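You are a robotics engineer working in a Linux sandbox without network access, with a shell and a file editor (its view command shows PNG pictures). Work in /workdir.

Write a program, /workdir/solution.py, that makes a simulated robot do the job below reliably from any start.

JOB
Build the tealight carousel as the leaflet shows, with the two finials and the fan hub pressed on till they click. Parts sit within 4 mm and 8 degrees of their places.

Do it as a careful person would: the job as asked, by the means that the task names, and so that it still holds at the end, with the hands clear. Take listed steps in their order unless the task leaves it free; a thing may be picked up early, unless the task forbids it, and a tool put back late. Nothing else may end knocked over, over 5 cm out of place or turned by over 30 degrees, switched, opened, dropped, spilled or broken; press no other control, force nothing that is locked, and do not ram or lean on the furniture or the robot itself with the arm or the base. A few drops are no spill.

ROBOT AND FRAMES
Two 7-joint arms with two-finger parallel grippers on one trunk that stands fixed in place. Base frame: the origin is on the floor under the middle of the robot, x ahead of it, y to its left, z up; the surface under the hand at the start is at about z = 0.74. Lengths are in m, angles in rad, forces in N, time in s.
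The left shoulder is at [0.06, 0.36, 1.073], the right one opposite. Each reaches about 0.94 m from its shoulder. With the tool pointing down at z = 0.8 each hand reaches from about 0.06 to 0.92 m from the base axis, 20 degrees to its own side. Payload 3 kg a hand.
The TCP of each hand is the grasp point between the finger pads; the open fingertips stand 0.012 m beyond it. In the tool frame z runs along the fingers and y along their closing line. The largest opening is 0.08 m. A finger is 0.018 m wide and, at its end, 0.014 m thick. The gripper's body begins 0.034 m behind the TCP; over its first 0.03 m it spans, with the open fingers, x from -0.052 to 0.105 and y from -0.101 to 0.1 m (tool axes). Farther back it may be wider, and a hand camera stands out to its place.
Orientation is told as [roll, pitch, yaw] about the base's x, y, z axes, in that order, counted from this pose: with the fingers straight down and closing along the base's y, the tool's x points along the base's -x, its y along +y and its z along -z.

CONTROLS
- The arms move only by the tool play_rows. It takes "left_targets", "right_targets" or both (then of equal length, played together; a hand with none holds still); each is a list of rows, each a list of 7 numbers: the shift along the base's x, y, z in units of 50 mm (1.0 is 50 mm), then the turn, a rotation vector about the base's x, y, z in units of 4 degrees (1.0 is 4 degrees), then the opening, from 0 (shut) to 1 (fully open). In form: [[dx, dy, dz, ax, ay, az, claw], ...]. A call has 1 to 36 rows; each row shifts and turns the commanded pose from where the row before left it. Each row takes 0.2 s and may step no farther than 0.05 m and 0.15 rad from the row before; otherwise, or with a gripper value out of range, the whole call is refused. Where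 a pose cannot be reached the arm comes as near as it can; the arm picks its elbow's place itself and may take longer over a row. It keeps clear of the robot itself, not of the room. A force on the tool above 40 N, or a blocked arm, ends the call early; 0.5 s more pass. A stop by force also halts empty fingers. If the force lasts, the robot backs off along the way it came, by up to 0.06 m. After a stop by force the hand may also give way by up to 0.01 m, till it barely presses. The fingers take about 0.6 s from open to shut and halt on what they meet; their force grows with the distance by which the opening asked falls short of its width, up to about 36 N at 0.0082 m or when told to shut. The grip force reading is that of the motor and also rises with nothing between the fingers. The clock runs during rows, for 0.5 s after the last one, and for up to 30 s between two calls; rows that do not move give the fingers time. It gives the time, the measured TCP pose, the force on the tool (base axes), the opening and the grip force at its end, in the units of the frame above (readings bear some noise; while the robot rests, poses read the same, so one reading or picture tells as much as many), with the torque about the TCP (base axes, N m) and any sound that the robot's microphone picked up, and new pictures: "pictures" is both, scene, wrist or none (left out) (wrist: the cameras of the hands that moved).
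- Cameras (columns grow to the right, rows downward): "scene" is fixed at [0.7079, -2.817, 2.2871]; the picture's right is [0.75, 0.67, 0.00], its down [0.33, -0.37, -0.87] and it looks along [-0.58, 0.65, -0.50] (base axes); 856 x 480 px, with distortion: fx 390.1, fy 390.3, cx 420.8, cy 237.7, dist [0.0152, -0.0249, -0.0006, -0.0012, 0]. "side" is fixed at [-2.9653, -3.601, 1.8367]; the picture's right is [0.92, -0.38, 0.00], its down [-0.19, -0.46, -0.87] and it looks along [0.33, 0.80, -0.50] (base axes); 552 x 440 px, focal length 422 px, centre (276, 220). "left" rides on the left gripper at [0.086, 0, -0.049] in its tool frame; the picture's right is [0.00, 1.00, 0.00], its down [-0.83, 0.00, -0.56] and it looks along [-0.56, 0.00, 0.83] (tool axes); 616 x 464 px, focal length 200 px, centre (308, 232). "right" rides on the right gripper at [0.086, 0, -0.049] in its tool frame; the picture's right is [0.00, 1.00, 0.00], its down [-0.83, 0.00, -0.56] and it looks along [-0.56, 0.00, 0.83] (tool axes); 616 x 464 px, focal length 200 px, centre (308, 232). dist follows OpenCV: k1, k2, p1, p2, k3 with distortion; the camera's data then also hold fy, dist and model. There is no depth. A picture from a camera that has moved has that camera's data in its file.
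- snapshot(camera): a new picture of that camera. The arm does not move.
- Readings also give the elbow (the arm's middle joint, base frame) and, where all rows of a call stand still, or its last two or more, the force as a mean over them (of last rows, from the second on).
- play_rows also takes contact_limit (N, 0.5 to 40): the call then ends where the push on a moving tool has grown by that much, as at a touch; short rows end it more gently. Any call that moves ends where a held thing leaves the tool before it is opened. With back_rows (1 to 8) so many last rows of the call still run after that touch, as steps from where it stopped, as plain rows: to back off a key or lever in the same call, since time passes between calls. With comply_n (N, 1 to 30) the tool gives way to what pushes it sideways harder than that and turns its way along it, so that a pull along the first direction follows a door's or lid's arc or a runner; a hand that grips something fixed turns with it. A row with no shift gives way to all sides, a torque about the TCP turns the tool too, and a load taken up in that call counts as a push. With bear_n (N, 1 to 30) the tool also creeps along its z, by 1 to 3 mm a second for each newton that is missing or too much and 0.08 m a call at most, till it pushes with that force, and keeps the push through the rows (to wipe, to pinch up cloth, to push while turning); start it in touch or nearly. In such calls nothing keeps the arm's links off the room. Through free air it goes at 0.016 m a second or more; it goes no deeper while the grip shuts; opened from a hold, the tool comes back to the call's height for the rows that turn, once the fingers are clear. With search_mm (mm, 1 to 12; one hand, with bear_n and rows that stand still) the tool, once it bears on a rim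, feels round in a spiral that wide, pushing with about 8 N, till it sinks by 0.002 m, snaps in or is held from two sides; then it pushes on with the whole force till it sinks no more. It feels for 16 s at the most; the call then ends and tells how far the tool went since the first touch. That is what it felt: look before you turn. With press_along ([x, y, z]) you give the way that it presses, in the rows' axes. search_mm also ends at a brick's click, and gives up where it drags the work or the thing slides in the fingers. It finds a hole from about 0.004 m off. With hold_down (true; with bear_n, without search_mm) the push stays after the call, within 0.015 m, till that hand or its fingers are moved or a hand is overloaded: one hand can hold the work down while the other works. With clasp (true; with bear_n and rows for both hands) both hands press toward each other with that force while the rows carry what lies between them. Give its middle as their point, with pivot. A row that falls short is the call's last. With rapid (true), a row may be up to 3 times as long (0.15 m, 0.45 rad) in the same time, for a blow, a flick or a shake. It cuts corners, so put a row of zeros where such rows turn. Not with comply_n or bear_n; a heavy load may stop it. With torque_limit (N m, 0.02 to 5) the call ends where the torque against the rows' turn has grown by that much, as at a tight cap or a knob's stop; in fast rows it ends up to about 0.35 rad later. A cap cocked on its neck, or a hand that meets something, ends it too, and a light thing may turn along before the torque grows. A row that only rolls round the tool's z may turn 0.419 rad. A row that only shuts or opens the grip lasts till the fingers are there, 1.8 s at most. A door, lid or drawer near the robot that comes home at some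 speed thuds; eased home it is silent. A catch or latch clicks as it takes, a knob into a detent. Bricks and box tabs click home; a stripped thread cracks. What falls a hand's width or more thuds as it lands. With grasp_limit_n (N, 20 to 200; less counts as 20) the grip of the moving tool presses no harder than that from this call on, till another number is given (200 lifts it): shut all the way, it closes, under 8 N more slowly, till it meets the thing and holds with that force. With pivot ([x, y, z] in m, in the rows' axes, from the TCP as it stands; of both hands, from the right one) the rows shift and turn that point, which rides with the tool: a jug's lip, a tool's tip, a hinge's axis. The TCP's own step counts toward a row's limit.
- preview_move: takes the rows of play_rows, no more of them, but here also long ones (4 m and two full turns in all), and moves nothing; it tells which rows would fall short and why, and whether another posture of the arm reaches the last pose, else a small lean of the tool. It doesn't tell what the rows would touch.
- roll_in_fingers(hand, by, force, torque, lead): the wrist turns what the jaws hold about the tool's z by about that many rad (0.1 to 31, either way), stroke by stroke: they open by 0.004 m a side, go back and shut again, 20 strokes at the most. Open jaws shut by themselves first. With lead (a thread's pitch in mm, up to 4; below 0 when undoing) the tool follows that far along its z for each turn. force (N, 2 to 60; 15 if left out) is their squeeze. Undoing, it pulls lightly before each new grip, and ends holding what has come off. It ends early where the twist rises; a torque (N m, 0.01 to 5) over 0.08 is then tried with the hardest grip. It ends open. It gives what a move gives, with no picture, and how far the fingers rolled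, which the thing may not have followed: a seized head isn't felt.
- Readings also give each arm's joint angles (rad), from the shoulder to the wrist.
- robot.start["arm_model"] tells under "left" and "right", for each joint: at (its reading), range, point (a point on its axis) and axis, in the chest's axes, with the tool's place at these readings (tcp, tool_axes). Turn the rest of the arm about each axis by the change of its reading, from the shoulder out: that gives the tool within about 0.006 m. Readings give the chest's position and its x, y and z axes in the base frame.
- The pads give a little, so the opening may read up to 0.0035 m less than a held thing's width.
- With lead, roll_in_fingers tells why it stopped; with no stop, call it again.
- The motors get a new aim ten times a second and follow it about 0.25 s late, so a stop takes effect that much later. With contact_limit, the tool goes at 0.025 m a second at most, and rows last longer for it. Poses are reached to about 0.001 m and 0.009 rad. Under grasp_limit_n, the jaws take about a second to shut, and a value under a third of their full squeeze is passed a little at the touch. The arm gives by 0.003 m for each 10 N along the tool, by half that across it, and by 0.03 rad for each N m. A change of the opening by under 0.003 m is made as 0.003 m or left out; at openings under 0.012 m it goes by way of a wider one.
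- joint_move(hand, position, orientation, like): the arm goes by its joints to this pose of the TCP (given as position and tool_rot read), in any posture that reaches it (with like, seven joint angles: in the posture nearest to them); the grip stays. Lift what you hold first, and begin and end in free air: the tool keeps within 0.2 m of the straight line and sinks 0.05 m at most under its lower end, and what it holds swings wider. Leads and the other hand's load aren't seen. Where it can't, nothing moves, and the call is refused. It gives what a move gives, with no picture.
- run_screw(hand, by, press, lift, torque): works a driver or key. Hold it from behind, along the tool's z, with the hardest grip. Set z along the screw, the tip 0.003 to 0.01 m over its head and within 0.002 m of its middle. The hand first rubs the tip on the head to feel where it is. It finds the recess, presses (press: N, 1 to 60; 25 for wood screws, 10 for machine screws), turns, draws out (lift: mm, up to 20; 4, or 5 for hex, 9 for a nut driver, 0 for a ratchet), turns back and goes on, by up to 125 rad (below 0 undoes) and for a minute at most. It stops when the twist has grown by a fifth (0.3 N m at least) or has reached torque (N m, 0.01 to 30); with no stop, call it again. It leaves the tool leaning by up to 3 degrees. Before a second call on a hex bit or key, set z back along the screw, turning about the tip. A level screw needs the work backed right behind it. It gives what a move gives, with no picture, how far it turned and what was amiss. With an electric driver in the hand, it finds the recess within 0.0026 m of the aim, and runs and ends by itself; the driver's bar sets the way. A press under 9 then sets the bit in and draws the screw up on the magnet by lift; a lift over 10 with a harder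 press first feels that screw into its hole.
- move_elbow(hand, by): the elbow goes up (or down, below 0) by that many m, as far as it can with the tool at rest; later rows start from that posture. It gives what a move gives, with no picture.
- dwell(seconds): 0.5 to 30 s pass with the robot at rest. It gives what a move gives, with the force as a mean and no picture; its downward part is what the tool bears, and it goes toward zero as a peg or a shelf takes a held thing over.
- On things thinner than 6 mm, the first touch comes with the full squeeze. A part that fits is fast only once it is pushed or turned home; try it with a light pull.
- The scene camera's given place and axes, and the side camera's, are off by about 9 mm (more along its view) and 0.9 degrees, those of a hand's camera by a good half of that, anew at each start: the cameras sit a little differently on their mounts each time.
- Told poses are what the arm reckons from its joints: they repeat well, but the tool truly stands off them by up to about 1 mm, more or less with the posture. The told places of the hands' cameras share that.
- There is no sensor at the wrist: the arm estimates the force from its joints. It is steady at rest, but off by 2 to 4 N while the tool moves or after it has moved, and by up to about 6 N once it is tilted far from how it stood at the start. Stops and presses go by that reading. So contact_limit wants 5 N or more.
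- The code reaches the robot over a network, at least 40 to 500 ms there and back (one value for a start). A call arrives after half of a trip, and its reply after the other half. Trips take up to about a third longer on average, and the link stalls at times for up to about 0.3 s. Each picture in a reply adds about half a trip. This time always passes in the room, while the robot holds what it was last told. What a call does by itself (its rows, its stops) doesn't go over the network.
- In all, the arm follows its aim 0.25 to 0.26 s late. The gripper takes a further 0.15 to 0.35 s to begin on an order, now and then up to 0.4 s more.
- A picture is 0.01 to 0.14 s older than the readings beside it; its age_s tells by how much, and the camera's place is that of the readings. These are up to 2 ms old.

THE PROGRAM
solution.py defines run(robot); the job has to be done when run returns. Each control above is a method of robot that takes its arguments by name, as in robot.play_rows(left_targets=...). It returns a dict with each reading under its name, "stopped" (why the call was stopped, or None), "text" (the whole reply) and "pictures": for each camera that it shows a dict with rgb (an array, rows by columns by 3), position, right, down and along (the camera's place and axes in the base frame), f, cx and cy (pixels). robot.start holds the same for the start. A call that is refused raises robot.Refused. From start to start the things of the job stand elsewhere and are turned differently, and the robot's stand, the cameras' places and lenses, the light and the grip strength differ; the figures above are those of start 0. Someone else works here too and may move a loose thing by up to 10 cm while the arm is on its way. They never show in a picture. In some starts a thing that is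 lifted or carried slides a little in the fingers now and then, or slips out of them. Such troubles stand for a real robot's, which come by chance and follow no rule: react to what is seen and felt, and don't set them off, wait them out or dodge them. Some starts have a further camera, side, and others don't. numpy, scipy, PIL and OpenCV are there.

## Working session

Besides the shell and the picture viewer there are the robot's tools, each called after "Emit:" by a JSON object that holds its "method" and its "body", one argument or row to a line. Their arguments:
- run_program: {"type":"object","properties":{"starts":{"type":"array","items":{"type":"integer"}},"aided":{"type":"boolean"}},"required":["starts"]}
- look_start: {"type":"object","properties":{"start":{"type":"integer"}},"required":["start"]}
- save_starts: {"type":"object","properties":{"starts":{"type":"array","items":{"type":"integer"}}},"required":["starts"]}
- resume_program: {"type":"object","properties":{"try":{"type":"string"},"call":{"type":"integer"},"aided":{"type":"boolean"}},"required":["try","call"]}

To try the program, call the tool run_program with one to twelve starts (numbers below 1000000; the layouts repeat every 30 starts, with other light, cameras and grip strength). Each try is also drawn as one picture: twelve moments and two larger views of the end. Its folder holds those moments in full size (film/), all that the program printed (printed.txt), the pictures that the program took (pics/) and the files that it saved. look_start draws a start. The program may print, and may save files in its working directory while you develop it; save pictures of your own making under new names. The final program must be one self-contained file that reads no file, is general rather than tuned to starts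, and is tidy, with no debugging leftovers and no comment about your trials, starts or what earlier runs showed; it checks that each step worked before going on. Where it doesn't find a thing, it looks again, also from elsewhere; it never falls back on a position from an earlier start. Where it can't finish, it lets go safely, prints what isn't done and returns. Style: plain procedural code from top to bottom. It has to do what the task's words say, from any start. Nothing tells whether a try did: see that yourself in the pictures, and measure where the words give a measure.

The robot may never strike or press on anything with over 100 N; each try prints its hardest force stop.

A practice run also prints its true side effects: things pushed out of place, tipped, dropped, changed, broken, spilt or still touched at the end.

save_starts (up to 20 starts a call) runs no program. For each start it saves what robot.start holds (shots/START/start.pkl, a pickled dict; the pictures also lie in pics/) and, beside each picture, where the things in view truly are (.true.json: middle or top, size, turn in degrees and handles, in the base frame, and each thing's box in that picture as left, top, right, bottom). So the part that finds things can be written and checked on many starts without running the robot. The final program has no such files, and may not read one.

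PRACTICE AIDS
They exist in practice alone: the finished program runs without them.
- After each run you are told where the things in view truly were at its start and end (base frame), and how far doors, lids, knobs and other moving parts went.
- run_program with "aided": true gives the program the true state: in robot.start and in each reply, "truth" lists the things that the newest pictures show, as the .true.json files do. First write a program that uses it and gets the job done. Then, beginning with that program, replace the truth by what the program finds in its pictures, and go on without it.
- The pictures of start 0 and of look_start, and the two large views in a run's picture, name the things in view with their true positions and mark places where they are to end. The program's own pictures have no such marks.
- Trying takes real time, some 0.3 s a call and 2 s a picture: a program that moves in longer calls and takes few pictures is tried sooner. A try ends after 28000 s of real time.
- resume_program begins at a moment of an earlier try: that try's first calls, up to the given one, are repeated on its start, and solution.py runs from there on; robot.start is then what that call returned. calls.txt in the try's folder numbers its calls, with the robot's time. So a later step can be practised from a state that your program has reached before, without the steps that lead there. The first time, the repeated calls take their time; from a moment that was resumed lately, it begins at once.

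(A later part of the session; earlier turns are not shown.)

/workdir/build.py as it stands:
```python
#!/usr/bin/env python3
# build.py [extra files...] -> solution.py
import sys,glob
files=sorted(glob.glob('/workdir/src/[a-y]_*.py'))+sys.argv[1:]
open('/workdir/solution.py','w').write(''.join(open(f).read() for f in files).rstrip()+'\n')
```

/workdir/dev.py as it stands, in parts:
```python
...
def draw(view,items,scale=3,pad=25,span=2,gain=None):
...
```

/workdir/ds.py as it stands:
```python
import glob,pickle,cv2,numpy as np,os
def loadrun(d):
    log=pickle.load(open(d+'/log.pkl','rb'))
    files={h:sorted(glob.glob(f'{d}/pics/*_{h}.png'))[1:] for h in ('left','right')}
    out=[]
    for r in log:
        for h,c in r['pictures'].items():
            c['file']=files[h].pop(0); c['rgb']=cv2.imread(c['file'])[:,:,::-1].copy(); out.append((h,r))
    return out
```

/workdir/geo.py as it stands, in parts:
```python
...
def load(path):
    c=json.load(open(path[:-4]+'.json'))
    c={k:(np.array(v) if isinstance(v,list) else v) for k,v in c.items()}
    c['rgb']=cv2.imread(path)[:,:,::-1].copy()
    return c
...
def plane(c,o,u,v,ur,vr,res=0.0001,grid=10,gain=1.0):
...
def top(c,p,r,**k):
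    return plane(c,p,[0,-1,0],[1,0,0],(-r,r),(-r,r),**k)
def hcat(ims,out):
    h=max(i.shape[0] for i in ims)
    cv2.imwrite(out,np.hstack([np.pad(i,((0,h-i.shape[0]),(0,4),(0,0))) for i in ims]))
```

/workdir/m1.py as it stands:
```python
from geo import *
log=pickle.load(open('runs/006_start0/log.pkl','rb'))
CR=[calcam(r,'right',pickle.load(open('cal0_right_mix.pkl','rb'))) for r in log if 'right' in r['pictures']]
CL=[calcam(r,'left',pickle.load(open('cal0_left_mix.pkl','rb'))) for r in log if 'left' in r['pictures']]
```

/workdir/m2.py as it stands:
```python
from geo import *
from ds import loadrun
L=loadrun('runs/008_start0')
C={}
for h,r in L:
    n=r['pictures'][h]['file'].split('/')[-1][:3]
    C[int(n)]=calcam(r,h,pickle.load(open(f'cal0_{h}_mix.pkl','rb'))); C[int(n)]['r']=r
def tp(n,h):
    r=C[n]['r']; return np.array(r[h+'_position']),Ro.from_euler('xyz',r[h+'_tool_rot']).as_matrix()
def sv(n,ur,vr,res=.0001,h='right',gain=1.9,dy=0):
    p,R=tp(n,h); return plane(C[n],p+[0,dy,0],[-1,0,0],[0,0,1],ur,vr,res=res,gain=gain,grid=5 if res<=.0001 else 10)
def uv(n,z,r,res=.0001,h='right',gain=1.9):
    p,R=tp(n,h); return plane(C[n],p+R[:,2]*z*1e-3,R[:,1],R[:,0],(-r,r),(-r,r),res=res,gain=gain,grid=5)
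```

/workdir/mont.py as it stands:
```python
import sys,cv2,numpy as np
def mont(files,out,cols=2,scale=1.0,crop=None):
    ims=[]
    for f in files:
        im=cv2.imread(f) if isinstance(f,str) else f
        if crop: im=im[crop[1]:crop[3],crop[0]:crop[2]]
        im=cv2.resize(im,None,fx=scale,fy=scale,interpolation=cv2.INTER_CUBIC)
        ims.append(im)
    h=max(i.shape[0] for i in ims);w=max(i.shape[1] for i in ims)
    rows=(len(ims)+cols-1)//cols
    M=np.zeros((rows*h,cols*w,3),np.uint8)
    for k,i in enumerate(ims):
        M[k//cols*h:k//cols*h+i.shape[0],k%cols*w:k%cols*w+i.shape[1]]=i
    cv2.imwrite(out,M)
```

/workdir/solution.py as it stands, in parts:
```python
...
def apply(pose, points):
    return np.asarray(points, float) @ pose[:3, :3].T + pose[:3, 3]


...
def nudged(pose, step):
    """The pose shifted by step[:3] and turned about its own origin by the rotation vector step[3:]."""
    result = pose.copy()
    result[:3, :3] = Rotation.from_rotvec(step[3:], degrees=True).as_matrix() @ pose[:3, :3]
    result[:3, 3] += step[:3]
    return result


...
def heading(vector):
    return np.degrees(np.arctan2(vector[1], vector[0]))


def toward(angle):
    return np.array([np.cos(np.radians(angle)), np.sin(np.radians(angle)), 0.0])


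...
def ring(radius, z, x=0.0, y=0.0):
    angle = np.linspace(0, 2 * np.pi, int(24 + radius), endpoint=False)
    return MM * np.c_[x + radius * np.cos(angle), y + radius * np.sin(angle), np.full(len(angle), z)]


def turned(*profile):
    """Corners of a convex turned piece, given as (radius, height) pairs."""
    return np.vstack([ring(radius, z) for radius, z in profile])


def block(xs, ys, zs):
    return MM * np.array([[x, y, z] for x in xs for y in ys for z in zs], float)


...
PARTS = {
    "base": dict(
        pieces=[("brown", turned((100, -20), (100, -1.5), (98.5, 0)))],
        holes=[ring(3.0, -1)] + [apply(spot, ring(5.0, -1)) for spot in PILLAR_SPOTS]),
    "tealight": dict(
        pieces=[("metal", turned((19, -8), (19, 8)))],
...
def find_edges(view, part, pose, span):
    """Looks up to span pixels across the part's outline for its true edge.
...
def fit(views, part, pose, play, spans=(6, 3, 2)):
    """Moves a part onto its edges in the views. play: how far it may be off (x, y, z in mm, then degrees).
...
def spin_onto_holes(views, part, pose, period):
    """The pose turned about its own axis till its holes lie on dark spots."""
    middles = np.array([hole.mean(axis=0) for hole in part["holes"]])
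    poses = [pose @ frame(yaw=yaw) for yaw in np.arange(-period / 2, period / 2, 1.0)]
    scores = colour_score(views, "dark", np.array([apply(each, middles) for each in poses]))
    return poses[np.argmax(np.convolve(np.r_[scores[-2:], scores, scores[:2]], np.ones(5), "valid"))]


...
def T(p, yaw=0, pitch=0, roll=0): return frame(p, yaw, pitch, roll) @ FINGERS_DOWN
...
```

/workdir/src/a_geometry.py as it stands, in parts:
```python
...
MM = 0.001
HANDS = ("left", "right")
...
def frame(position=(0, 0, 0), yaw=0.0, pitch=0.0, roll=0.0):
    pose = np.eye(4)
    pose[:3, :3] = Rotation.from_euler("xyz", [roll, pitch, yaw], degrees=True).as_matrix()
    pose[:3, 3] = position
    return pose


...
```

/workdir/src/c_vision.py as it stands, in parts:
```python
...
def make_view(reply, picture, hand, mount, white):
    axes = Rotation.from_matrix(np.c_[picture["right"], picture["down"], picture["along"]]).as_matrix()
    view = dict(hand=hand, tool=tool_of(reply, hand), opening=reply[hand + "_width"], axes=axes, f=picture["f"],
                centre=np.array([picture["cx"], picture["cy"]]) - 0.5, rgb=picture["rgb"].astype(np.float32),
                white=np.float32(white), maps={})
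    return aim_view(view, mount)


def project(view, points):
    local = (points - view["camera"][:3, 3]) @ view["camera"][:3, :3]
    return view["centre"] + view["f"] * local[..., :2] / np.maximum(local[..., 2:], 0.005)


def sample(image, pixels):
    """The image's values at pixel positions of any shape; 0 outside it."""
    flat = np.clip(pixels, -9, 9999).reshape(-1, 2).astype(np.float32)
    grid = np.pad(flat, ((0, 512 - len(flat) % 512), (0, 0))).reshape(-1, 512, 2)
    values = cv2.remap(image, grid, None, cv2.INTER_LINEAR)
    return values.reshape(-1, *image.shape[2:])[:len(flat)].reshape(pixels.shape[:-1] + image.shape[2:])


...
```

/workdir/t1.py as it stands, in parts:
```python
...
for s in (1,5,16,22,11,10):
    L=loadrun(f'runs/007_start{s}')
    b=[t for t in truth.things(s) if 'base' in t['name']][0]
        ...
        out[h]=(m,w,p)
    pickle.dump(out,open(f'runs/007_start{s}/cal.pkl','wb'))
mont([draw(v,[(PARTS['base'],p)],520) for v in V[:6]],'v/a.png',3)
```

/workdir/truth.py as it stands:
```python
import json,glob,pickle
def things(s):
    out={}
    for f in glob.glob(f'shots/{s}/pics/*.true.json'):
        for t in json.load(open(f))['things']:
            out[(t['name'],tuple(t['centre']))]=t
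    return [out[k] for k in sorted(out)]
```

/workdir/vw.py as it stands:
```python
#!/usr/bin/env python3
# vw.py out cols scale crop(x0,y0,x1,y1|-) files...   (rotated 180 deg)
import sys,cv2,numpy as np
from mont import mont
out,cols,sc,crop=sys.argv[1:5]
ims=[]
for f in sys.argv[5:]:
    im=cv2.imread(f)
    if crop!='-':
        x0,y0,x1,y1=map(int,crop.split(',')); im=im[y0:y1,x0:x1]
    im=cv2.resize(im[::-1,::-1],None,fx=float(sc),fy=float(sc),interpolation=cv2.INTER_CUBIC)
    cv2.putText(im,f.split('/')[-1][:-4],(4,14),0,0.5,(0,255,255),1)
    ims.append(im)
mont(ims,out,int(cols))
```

View /workdir/v/a.png

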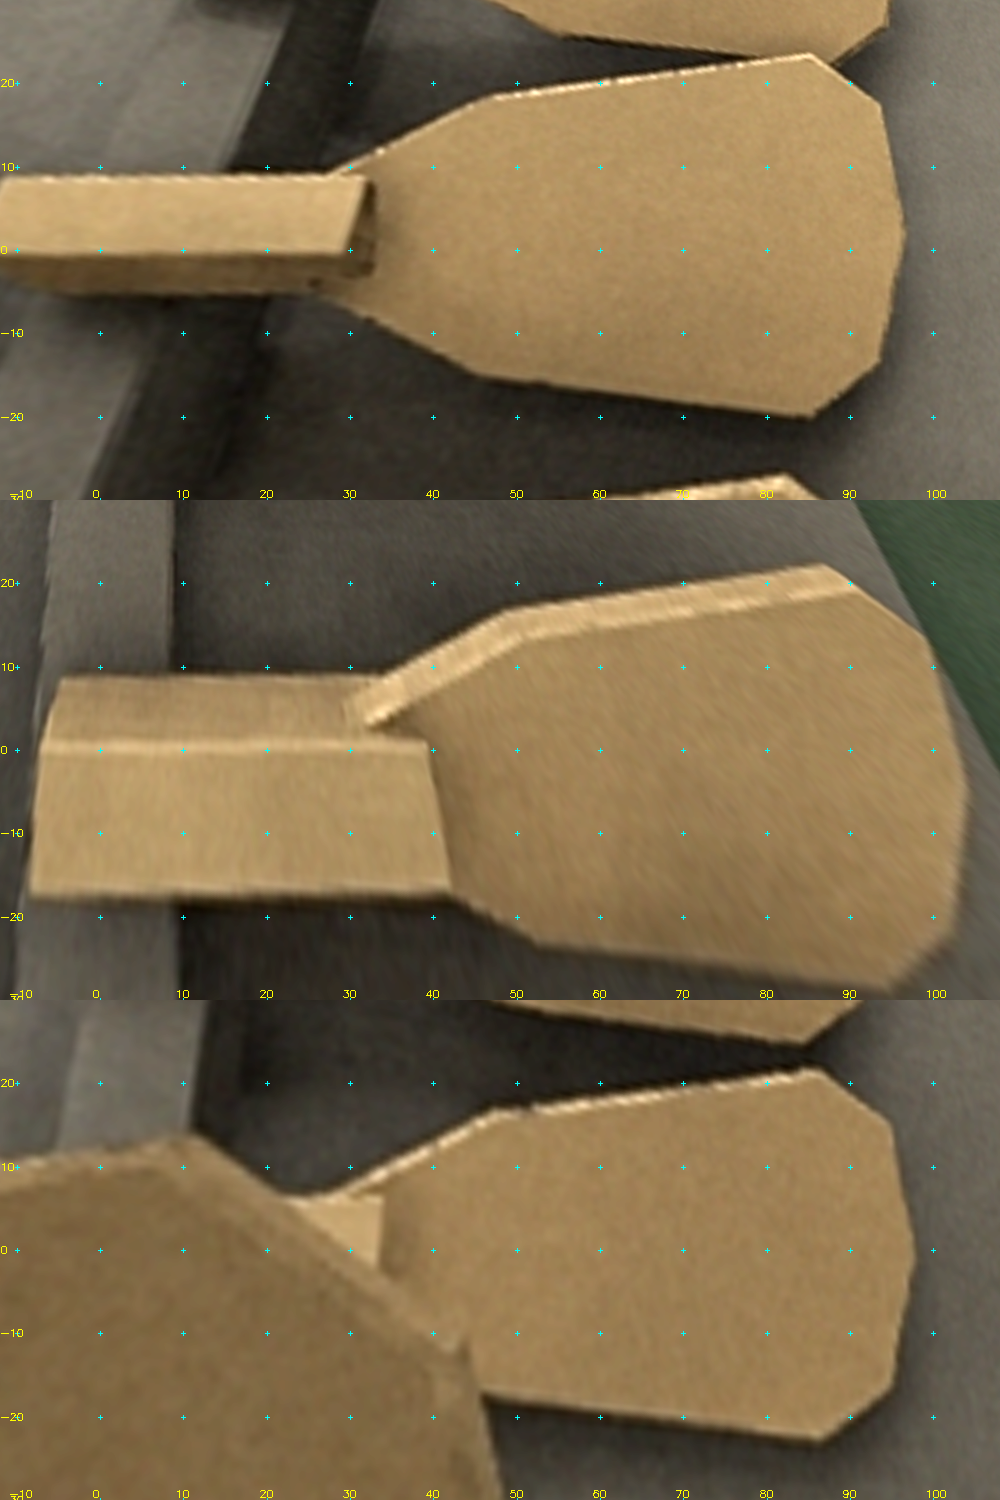

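```bash
cd /workdir; python3 - <<'EOF'
from m2 import *
import m1
CR,CL=m1.CR,m1.CL
a=plane(CL[11],[.645,.204,.778],[np.cos(.0175),np.sin(.0175),0],[-np.sin(.0175),np.cos(.0175),0],(-100,100),(-22,22),res=.00014,gain=1.8,grid=5)
print(CL[11]['position'],CR[13]['position'],CR[14]['position'],C[5]['position'],CR[10]['position'])
b=top(CR[13],[.6583,-.2266,.782],34,gain=1.3,grid=5)
c=top(CR[14],[.6583,-.2266,.782],34,gain=1.3,grid=5)
hcat([b,c],'v/b.png');b=cv2.imread('v/b.png');w=max(a.shape[1],b.shape[1])
cv2.imwrite('v/a.png',np.vstack([np.pad(i,((0,0),(0,w-i.shape[1]),(0,0))) for i in (a,b)]))
ims=[]
for z in (.76,.754):
  ims.append(np.hstack([top(CR[k],[.631+.075*np.cos(np.radians(-84+130)),-.041+.075*np.sin(np.radians(-84+130)),z],26,res=.00012,gain=1.6,grid=5) for k in (10,0,5)]))
print([CR[k]['position'] for k in (10,0,5)])
cv2.imwrite('v/b.png',np.vstack(ims))
EOF
```

```text
[0.64786491 0.19770869 0.88269145] [ 0.62060706 -0.2337735   0.94086811] [ 0.68558716 -0.23358166  0.96102962] [ 0.57929842 -0.22569425  0.86274587] [ 0.63760556 -0.04007982  0.87075928]
[array([ 0.63760556, -0.04007982,  0.87075928]), array([ 0.58119551, -0.03867195,  1.00063963]), array([ 0.52045343, -0.03900293,  0.91055311])]
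```

View /workdir/v/a.png

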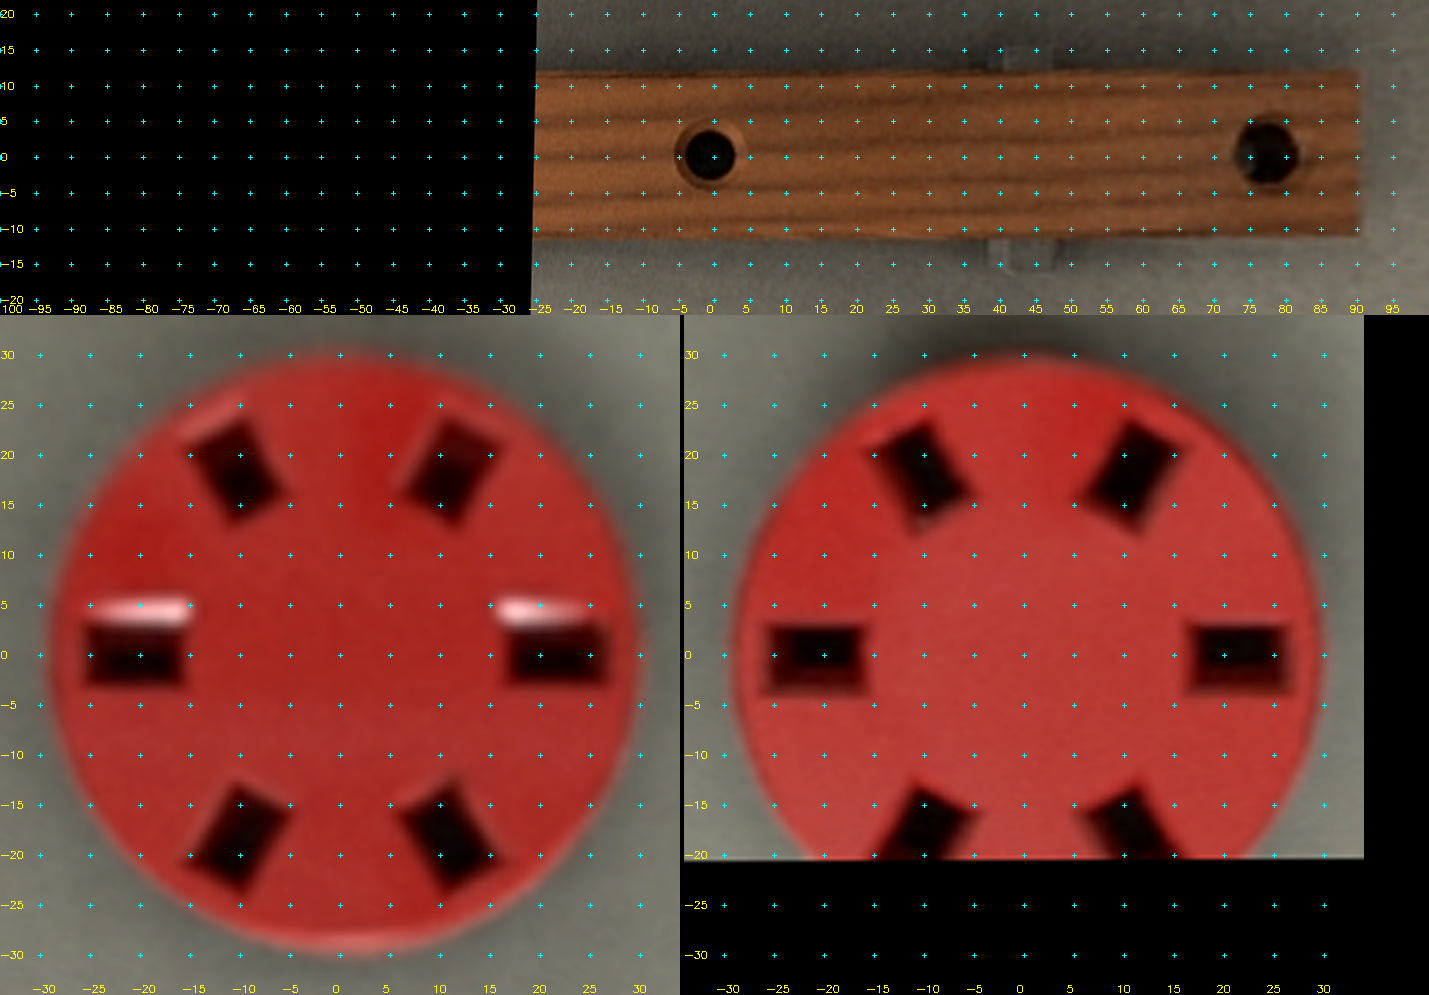

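View /workdir/v/b.png

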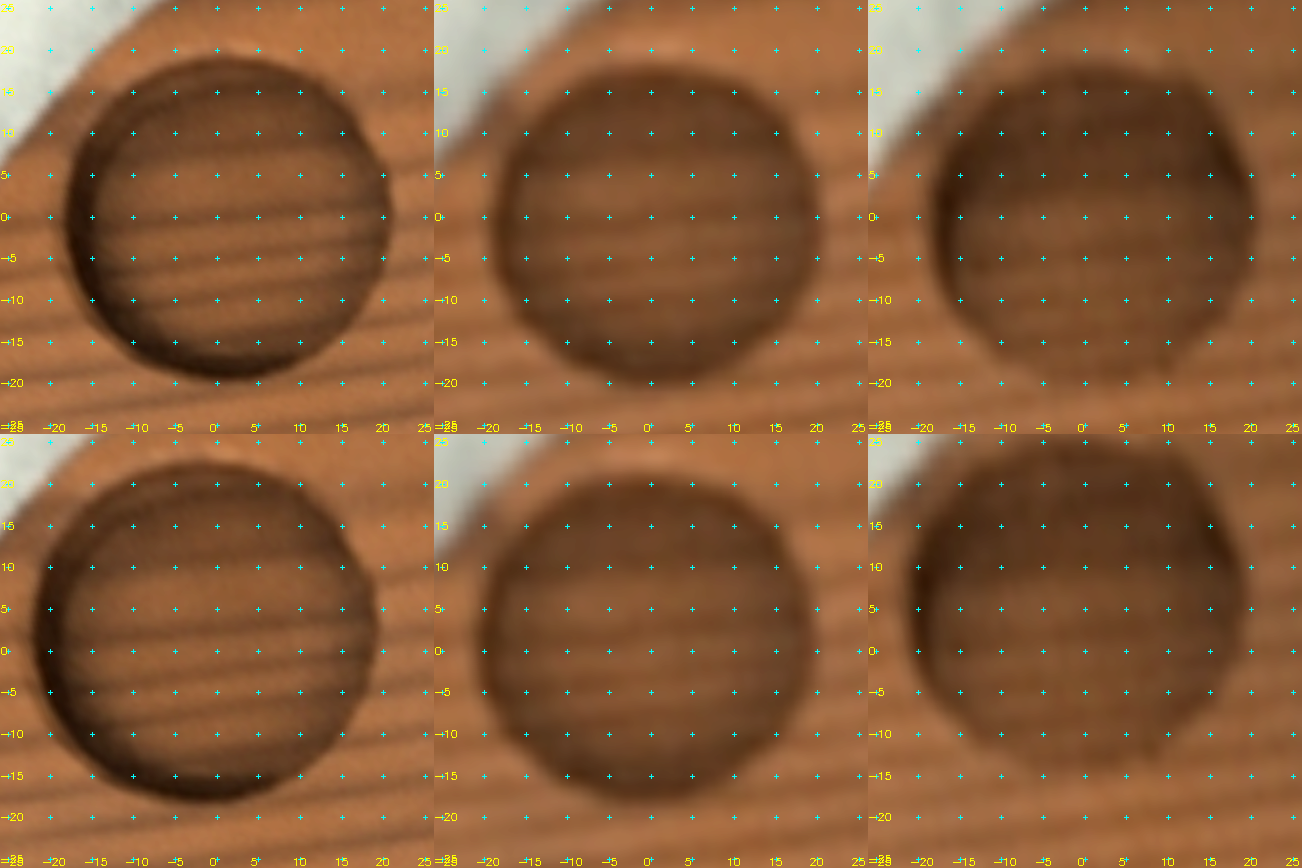

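```bash
cd /workdir; python3 vw.py v/a.png 3 0.85 - runs/007_start5/pics/{002_right,011_right,012_right,014_right,017_left,026_left,027_left,029_left,030_left}.png
```

```text
(no output)
```

View /workdir/v/a.png

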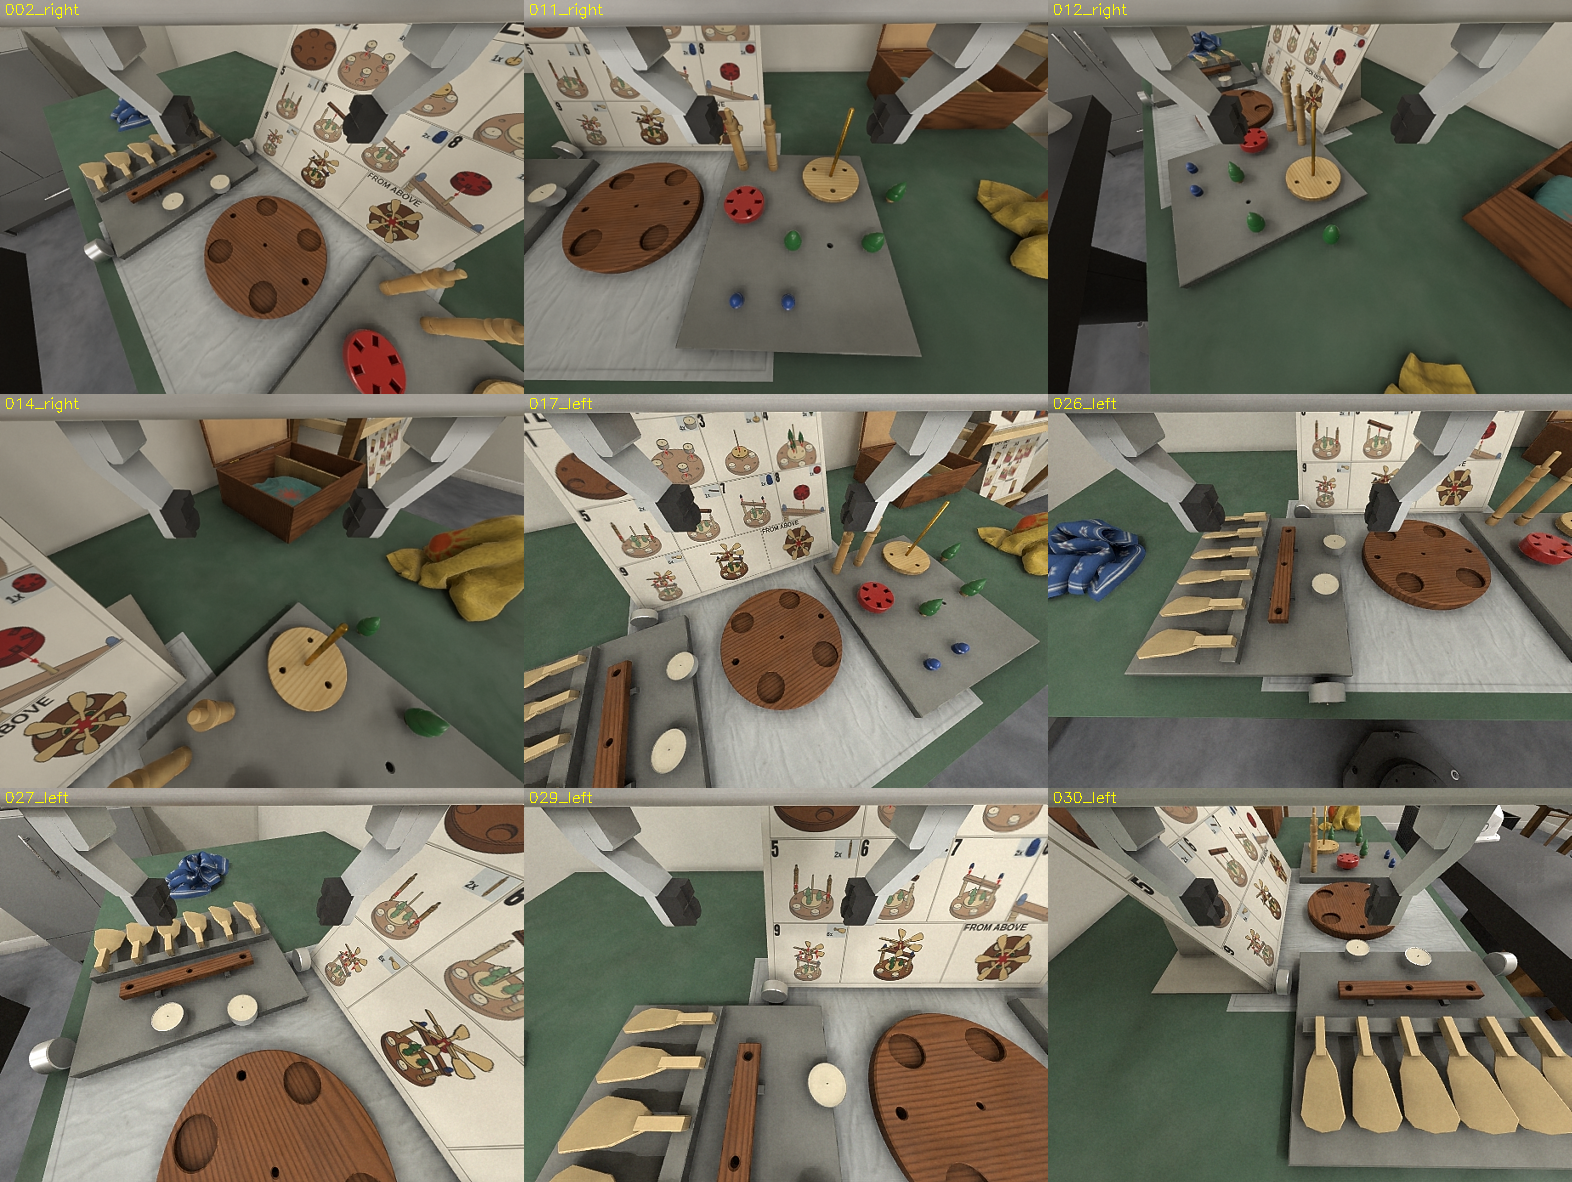

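```bash
cd /workdir; cat >> dev.py <<'EOF'
def dataset(s):
    L=loadrun(f'runs/007_start{s}'); cal=pickle.load(open(f'runs/007_start{s}/cal.pkl','rb'))
    return {h:[make_view(r,r['pictures'][h],h,cal[h][0],cal[h][1]) for hh,r in L if hh==h] for h in HANDS},cal['right'][2]
def rect(view,o,u,v,ur,vr,res=1.0,grid=50):
    a=np.arange(ur[0],ur[1],res)*MM;b=np.arange(vr[1],vr[0],-res)*MM
    A,B=np.meshgrid(a,b)
    px=project(view,np.array(o)+A[...,None]*np.array(u)+B[...,None]*np.array(v))
    im=np.clip(sample(view['rgb'],px)[...,::-1]*170/view['white'][::-1],0,255).astype('u1').copy()
    for k in range(int(np.ceil(ur[0]/grid))*grid,ur[1],grid):
        x=int(round((k-ur[0])/res))
        for m in range(int(np.ceil(vr[0]/grid))*grid,vr[1],grid):
            cv2.drawMarker(im,(x,int(round((vr[1]-m)/res))),(255,255,0),cv2.MARKER_CROSS,5,1)
        cv2.putText(im,str(k),(x-8,im.shape[0]-3),0,0.35,(0,255,255),1)
    for m in range(int(np.ceil(vr[0]/grid))*grid,vr[1],grid):
        cv2.putText(im,str(m),(0,int(round((vr[1]-m)/res))+3),0,0.35,(0,255,255),1)
    return im
EOF
cat > t3.py <<'EOF'
from dev import *
ims=[]
for s in (1,5,16,22,11,10):
    V,base=dataset(s); A=V['left']+V['right']
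    sift=cv2.SIFT_create(); F=[]
    for v in A:
        g=cv2.cvtColor(v['rgb'].astype('u1'),cv2.COLOR_RGB2GRAY); F.append(sift.detectAndCompute(g,(v['free']*255).astype('u1')))
    P=[]
    for i in range(len(A)):
      for j in range(i):
        a,b=A[i],A[j]
        if np.linalg.norm(a['camera'][:3,3]-b['camera'][:3,3])<.05: continue
        for m,n in cv2.BFMatcher().knnMatch(F[i][1],F[j][1],k=2):
            if m.distance<.7*n.distance:
                r=[v['camera'][:3,:3]@np.r_[(np.array(k.pt)-v['centre'])/v['f'],1] for v,k in ((a,F[i][0][m.queryIdx]),(b,F[j][0][m.trainIdx]))]
                t,res,*_=np.linalg.lstsq(np.c_[r[0],-r[1]],b['camera'][:3,3]-a['camera'][:3,3],rcond=None)
                p=a['camera'][:3,3]+t[0]*r[0]
                if res.size and res[0]<.001**2 and p[0]>base[0,3]+.15 and p[2]>.76 and abs(p[1]-base[1,3])<.3 and p[0]<1.2: P.append(p)
    P=np.array(P)
    f=lambda x:(P[:,0]-x[0]-x[1]*(P[:,1]-base[1,3])-x[2]*(P[:,2]-.74))
    x=least_squares(f,[base[0,3]+.18,0,.8],loss='cauchy',f_scale=.002).x
    yaw=-np.degrees(np.arctan(x[1])); le=np.degrees(np.arctan(x[2]*np.cos(np.radians(yaw))))
    print(s,len(P),(abs(f(x))<.003).sum(),'foot dx',round(x[0]-base[0,3],4),'yaw',round(yaw,1),'lean from vertical',round(le,1))
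    R=frame([x[0],base[1,3],.74],yaw,le)
    ims.append(np.maximum.reduce([rect(v,R[:3,3],-R[:3,1],R[:3,2],(-350,350),(-30,450),1.4)*(k==0) for k,v in enumerate([make_view(pickle.load(open(f'shots/{s}/start.pkl','rb')),pickle.load(open(f'shots/{s}/start.pkl','rb'))['pictures']['right'],'right',pickle.load(open(f'runs/007_start{s}/cal.pkl','rb'))['right'][0],V['right'][0]['white'])])]))
mont(ims,'v/a.png',3)
V,base=dataset(5)
mont([rect(V['right'][6],[base[0,3],base[1,3],.758],[0,-1,0],[1,0,0],(100,450),(-280,200),.7,20),rect(V['left'][6],[base[0,3],base[1,3],.758],[0,-1,0],[1,0,0],(-450,-80),(-280,200),.7,20),rect(V['left'][9],[base[0,3],base[1,3],.758],[0,-1,0],[1,0,0],(-450,-80),(-280,200),.7,20)],'v/b.png',3)
EOF
python3 t3.py
```

```text
1 1270 1098 foot dx 0.1261 yaw 1.8 lean from vertical 29.9
5 2025 1677 foot dx 0.1463 yaw 0.0 lean from vertical 30.0
16 1816 1146 foot dx 0.1488 yaw 0.3 lean from vertical 29.9
22 1498 1176 foot dx 0.1887 yaw 0.8 lean from vertical 29.8
11 1708 1178 foot dx 0.1622 yaw -2.6 lean from vertical 29.9
10 1599 1063 foot dx 0.1875 yaw 0.4 lean from vertical 29.6
```

View /workdir/v/a.png

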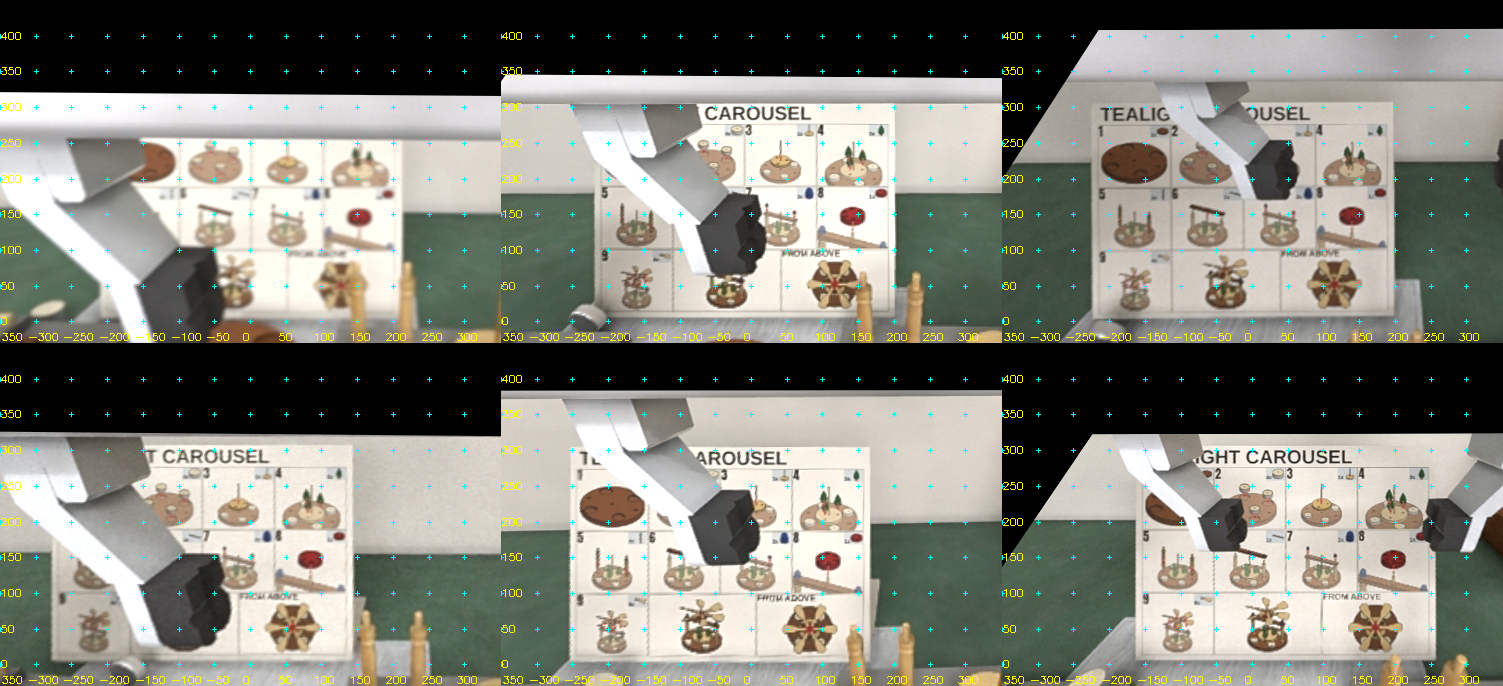

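View /workdir/v/b.png

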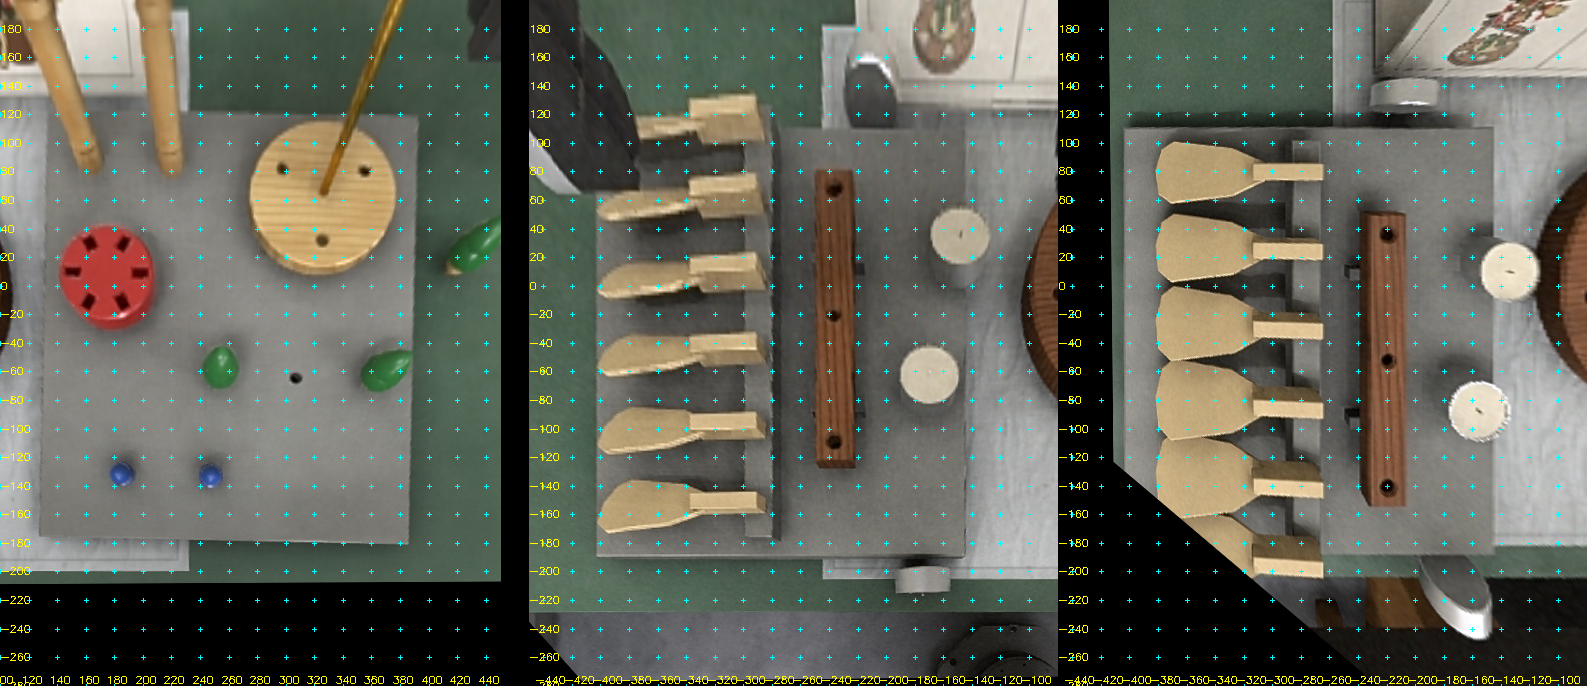

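```bash
cd /workdir
cat > shape.py <<'EOF'
from dev import *
def hulls(view,part,pose):
    out=[]
    for c in [c for _,c in part['pieces']]+part['holes']+([part['face']] if 'face' in part else []):
        px=project(view,apply(pose,c)); o=cv2.convexHull(px.astype('f4'),returnPoints=False)[:,0]
        b=px[o]; s=np.roll(b,-1,0)-b; L=np.linalg.norm(s,axis=1); k=L>1e-6
        out.append((b[k],s[k][:,::-1]*[1,-1]/L[k,None]))
    return out
def sd(H,p): return np.array([((p[:,None]-b)*n).sum(2).max(1) for b,n in H])
def refine(make,x0,inst,spans=(4,2,2),prior=3.0):
    "inst: list of dict(views,pose,play)"
    x=np.array(x0,float);n=len(x)
    F=[np.eye(6)[:,np.array(i['play'])>0]*(np.array(i['play'])*[MM,MM,MM,1,1,1])[:,None] for i in inst]
    for i in inst: i['pose']=fit(i['views'],make(*x),i['pose'],i['play'],i.get('spans',(8,4,2)))[0]
    for span in spans:
        part=make(*x);Js=[];rs=[]
        m=n+sum(f.shape[1] for f in F);col=n
        for i,f in zip(inst,F):
            for v in i['views']:
                E=find_edges(v,part,i['pose'],span);E=E[E[:,7]>.2]
                if len(E)<5: continue
                H=hulls(v,part,i['pose']); which=np.abs(sd(H,project(v,apply(i['pose'],E[:,:3])))).argmin(0)
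                g=lambda P,T:sd(hulls(v,P,T),E[:,3:5])[which,np.arange(len(E))]
                r=g(part,i['pose']);J=np.zeros((len(E),m))
                for k in range(n): J[:,k]=(g(make(*(x+.05*np.eye(n)[k])),i['pose'])-r)/.05
                for k in range(f.shape[1]): J[:,col+k]=(g(part,nudged(i['pose'],f[:,k]*.02))-r)/.02
                Js.append(J*E[:,7:]);rs.append(r*E[:,7])
            col+=f.shape[1]
        J=np.vstack(Js);r=np.concatenate(rs);d=np.zeros(m)
        for it in range(10):
            w=1/(1+((r+J@d)/(span/4))**2)
            P=np.diag(np.r_[np.full(n,1/prior**2),np.ones(m-n)]); A=J.T@(J*w[:,None])+P
            d=np.linalg.solve(A,-J.T@(w*r)-P@np.r_[x-x0,np.zeros(m-n)])
        x+=d[:n];col=n
        for i,f in zip(inst,F): i['pose']=nudged(i['pose'],f@d[col:col+f.shape[1]]);col+=f.shape[1]
    print(' x',x,'\n sd',np.sqrt(np.diag(np.linalg.inv(A)))[:n]*.5,'rms',np.median(abs(r+J@d)).round(2),len(r))
    return x
def old(run):
    L=loadrun(run); W={'left':[110.7,107.4,99.8],'right':[146,148.7,140.3]}
    M={h:(lambda m:np.r_[m[:3],np.degrees(m[3:6])])(pickle.load(open(f'cal0_{h}_mix.pkl','rb'))) for h in HANDS}
    return L,M,W
EOF
cat > t4.py <<'EOF'
from shape import *
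import truth
D={s:dataset(s) for s in (1,5,16,22,11,10)}
def tr(s,name): return [t for t in truth.things(s) if name in t['name']]
def near(V,p,d=.33): return [v for v in V if np.linalg.norm(v['camera'][:3,3]-p)<d and sample(v['free'],project(v,np.array([p])))[0]>.9]
def inst(name,dz,play,h,yaw=0,pre=np.eye(4),d=.33):
    out=[]
    for s,(V,b) in D.items():
        for t in tr(s,name):
            if t['tilt']>4: continue
            vs=near(V[h],np.array(t['centre']),d)
            if len(vs)>=2: out.append(dict(views=vs,pose=frame(np.array(t['centre'])+[0,0,dz],t['yaw']+yaw)@pre,play=play,t=t,s=s))
    return out
def tt(r,z0,z1,rs,top,rh,rr,zh): return dict(pieces=[("pine",turned((r-1,z0),(r,z0+1),(r,z1-1),(r-1,z1))),("brass",turned((rs,z1),(rs,top-1),(rs-.8,top)))],holes=[apply(frame(rr*MM*toward(a)),ring(rh,zh)) for a in (30,150,270)])
I=inst('turntable',-.059,[3,3,0,0,0,5],'right')
for i in I: i['pose']=spin_onto_holes(i['views'],PARTS['turntable'],i['pose'],120)
print('turntable',len(I));refine(tt,[48,3,13,2.8,132,3.8,30,12.5],I);print([round(heading(i['pose'][:3,0])-i['t']['yaw'],1) for i in I])
def beam(l,w,h,r0,r1,x,zh): return dict(pieces=[("brown",block((-l,l),(-w,w),(0,h)))],holes=[ring(r0,zh),ring(r1,zh,x),ring(r1,zh,-x)])
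I=inst('beam',-.006,[3,3,3,0,0,3],'left');print('beam',len(I));refine(beam,[93,12,12,3.5,4.5,80,11],I);print([round(i['pose'][2,3]*1000,1) for i in I])
def vane(x0,x1,w,h,roll,zc,t,a,wa,b,wb,c,wc,d):
    bl=MM*np.array([[x,s*y,z] for x,y in ((28,5),(a,wa),(b,wb),(c,wc),(d,0.01)) for s in (-1,1) for z in (-t,t)])
    return dict(pieces=[("pine",block((x0,x1),(-w,w),(0,h))),("pine",apply(frame([0,0,zc*MM],roll=roll),bl))],holes=[])
I=inst('vane',-.005,[3,3,3,3,3,3],'left',pre=frame([-.045,0,0],0,3),d=.28);print('vane',len(I))
x=refine(vane,[-6.5,35.5,5,12,28,6,1.5,47,16.3,86,21.7,94.5,15.3,97.5],I)
print(np.array([np.r_[(np.linalg.inv(frame(i['t']['centre'],i['t']['yaw']))@i['pose'])[:3,3]*1000,Rotation.from_matrix(i['pose'][:3,:3]).as_euler('xyz',degrees=True)[:2]] for i in I]).mean(0))
mont([draw(v,[(vane(*x),I[k]['pose'])],400,12) for k in (3,8,14) for v in I[k]['views'][:4]],'v/a.png',4)
EOF
time python3 t4.py
```

```text
turntable 6
 x [ 47.52   3.36  14.99   2.7  131.39   3.46  31.04  13.65] 
 sd [0.03 0.12 0.08 0.03 0.12 0.04 0.05 0.08] rms 0.32 2598
[np.float64(0.1), np.float64(-0.2), np.float64(0.6), np.float64(0.0), np.float64(0.5), np.float64(0.1)]
beam 6
 x [92.25 10.84 12.08  3.41  4.33 80.03 10.77] 
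 sd [0.05 0.03 0.06 0.03 0.03 0.05 0.05] rms 0.35 4729
[np.float64(765.5), np.float64(765.7), np.float64(765.8), np.float64(765.5), np.float64(765.5), np.float64(765.9)]
vane 23
 x [-3.52 36.88  4.95 11.61 25.4   6.02  1.13 49.96 16.05 88.11 21.01 96.16 14.97 99.08] 
 sd [0.1  0.7  0.02 0.1  0.19 0.09 0.04 0.18 0.03 0.11 0.02 0.1  0.06 0.1 ] rms 0.14 5713
[-47.92   0.11  -0.56  -0.59   3.2 ]
real	0m7.135s
user	0m7.610s
sys	0m0.710s
```

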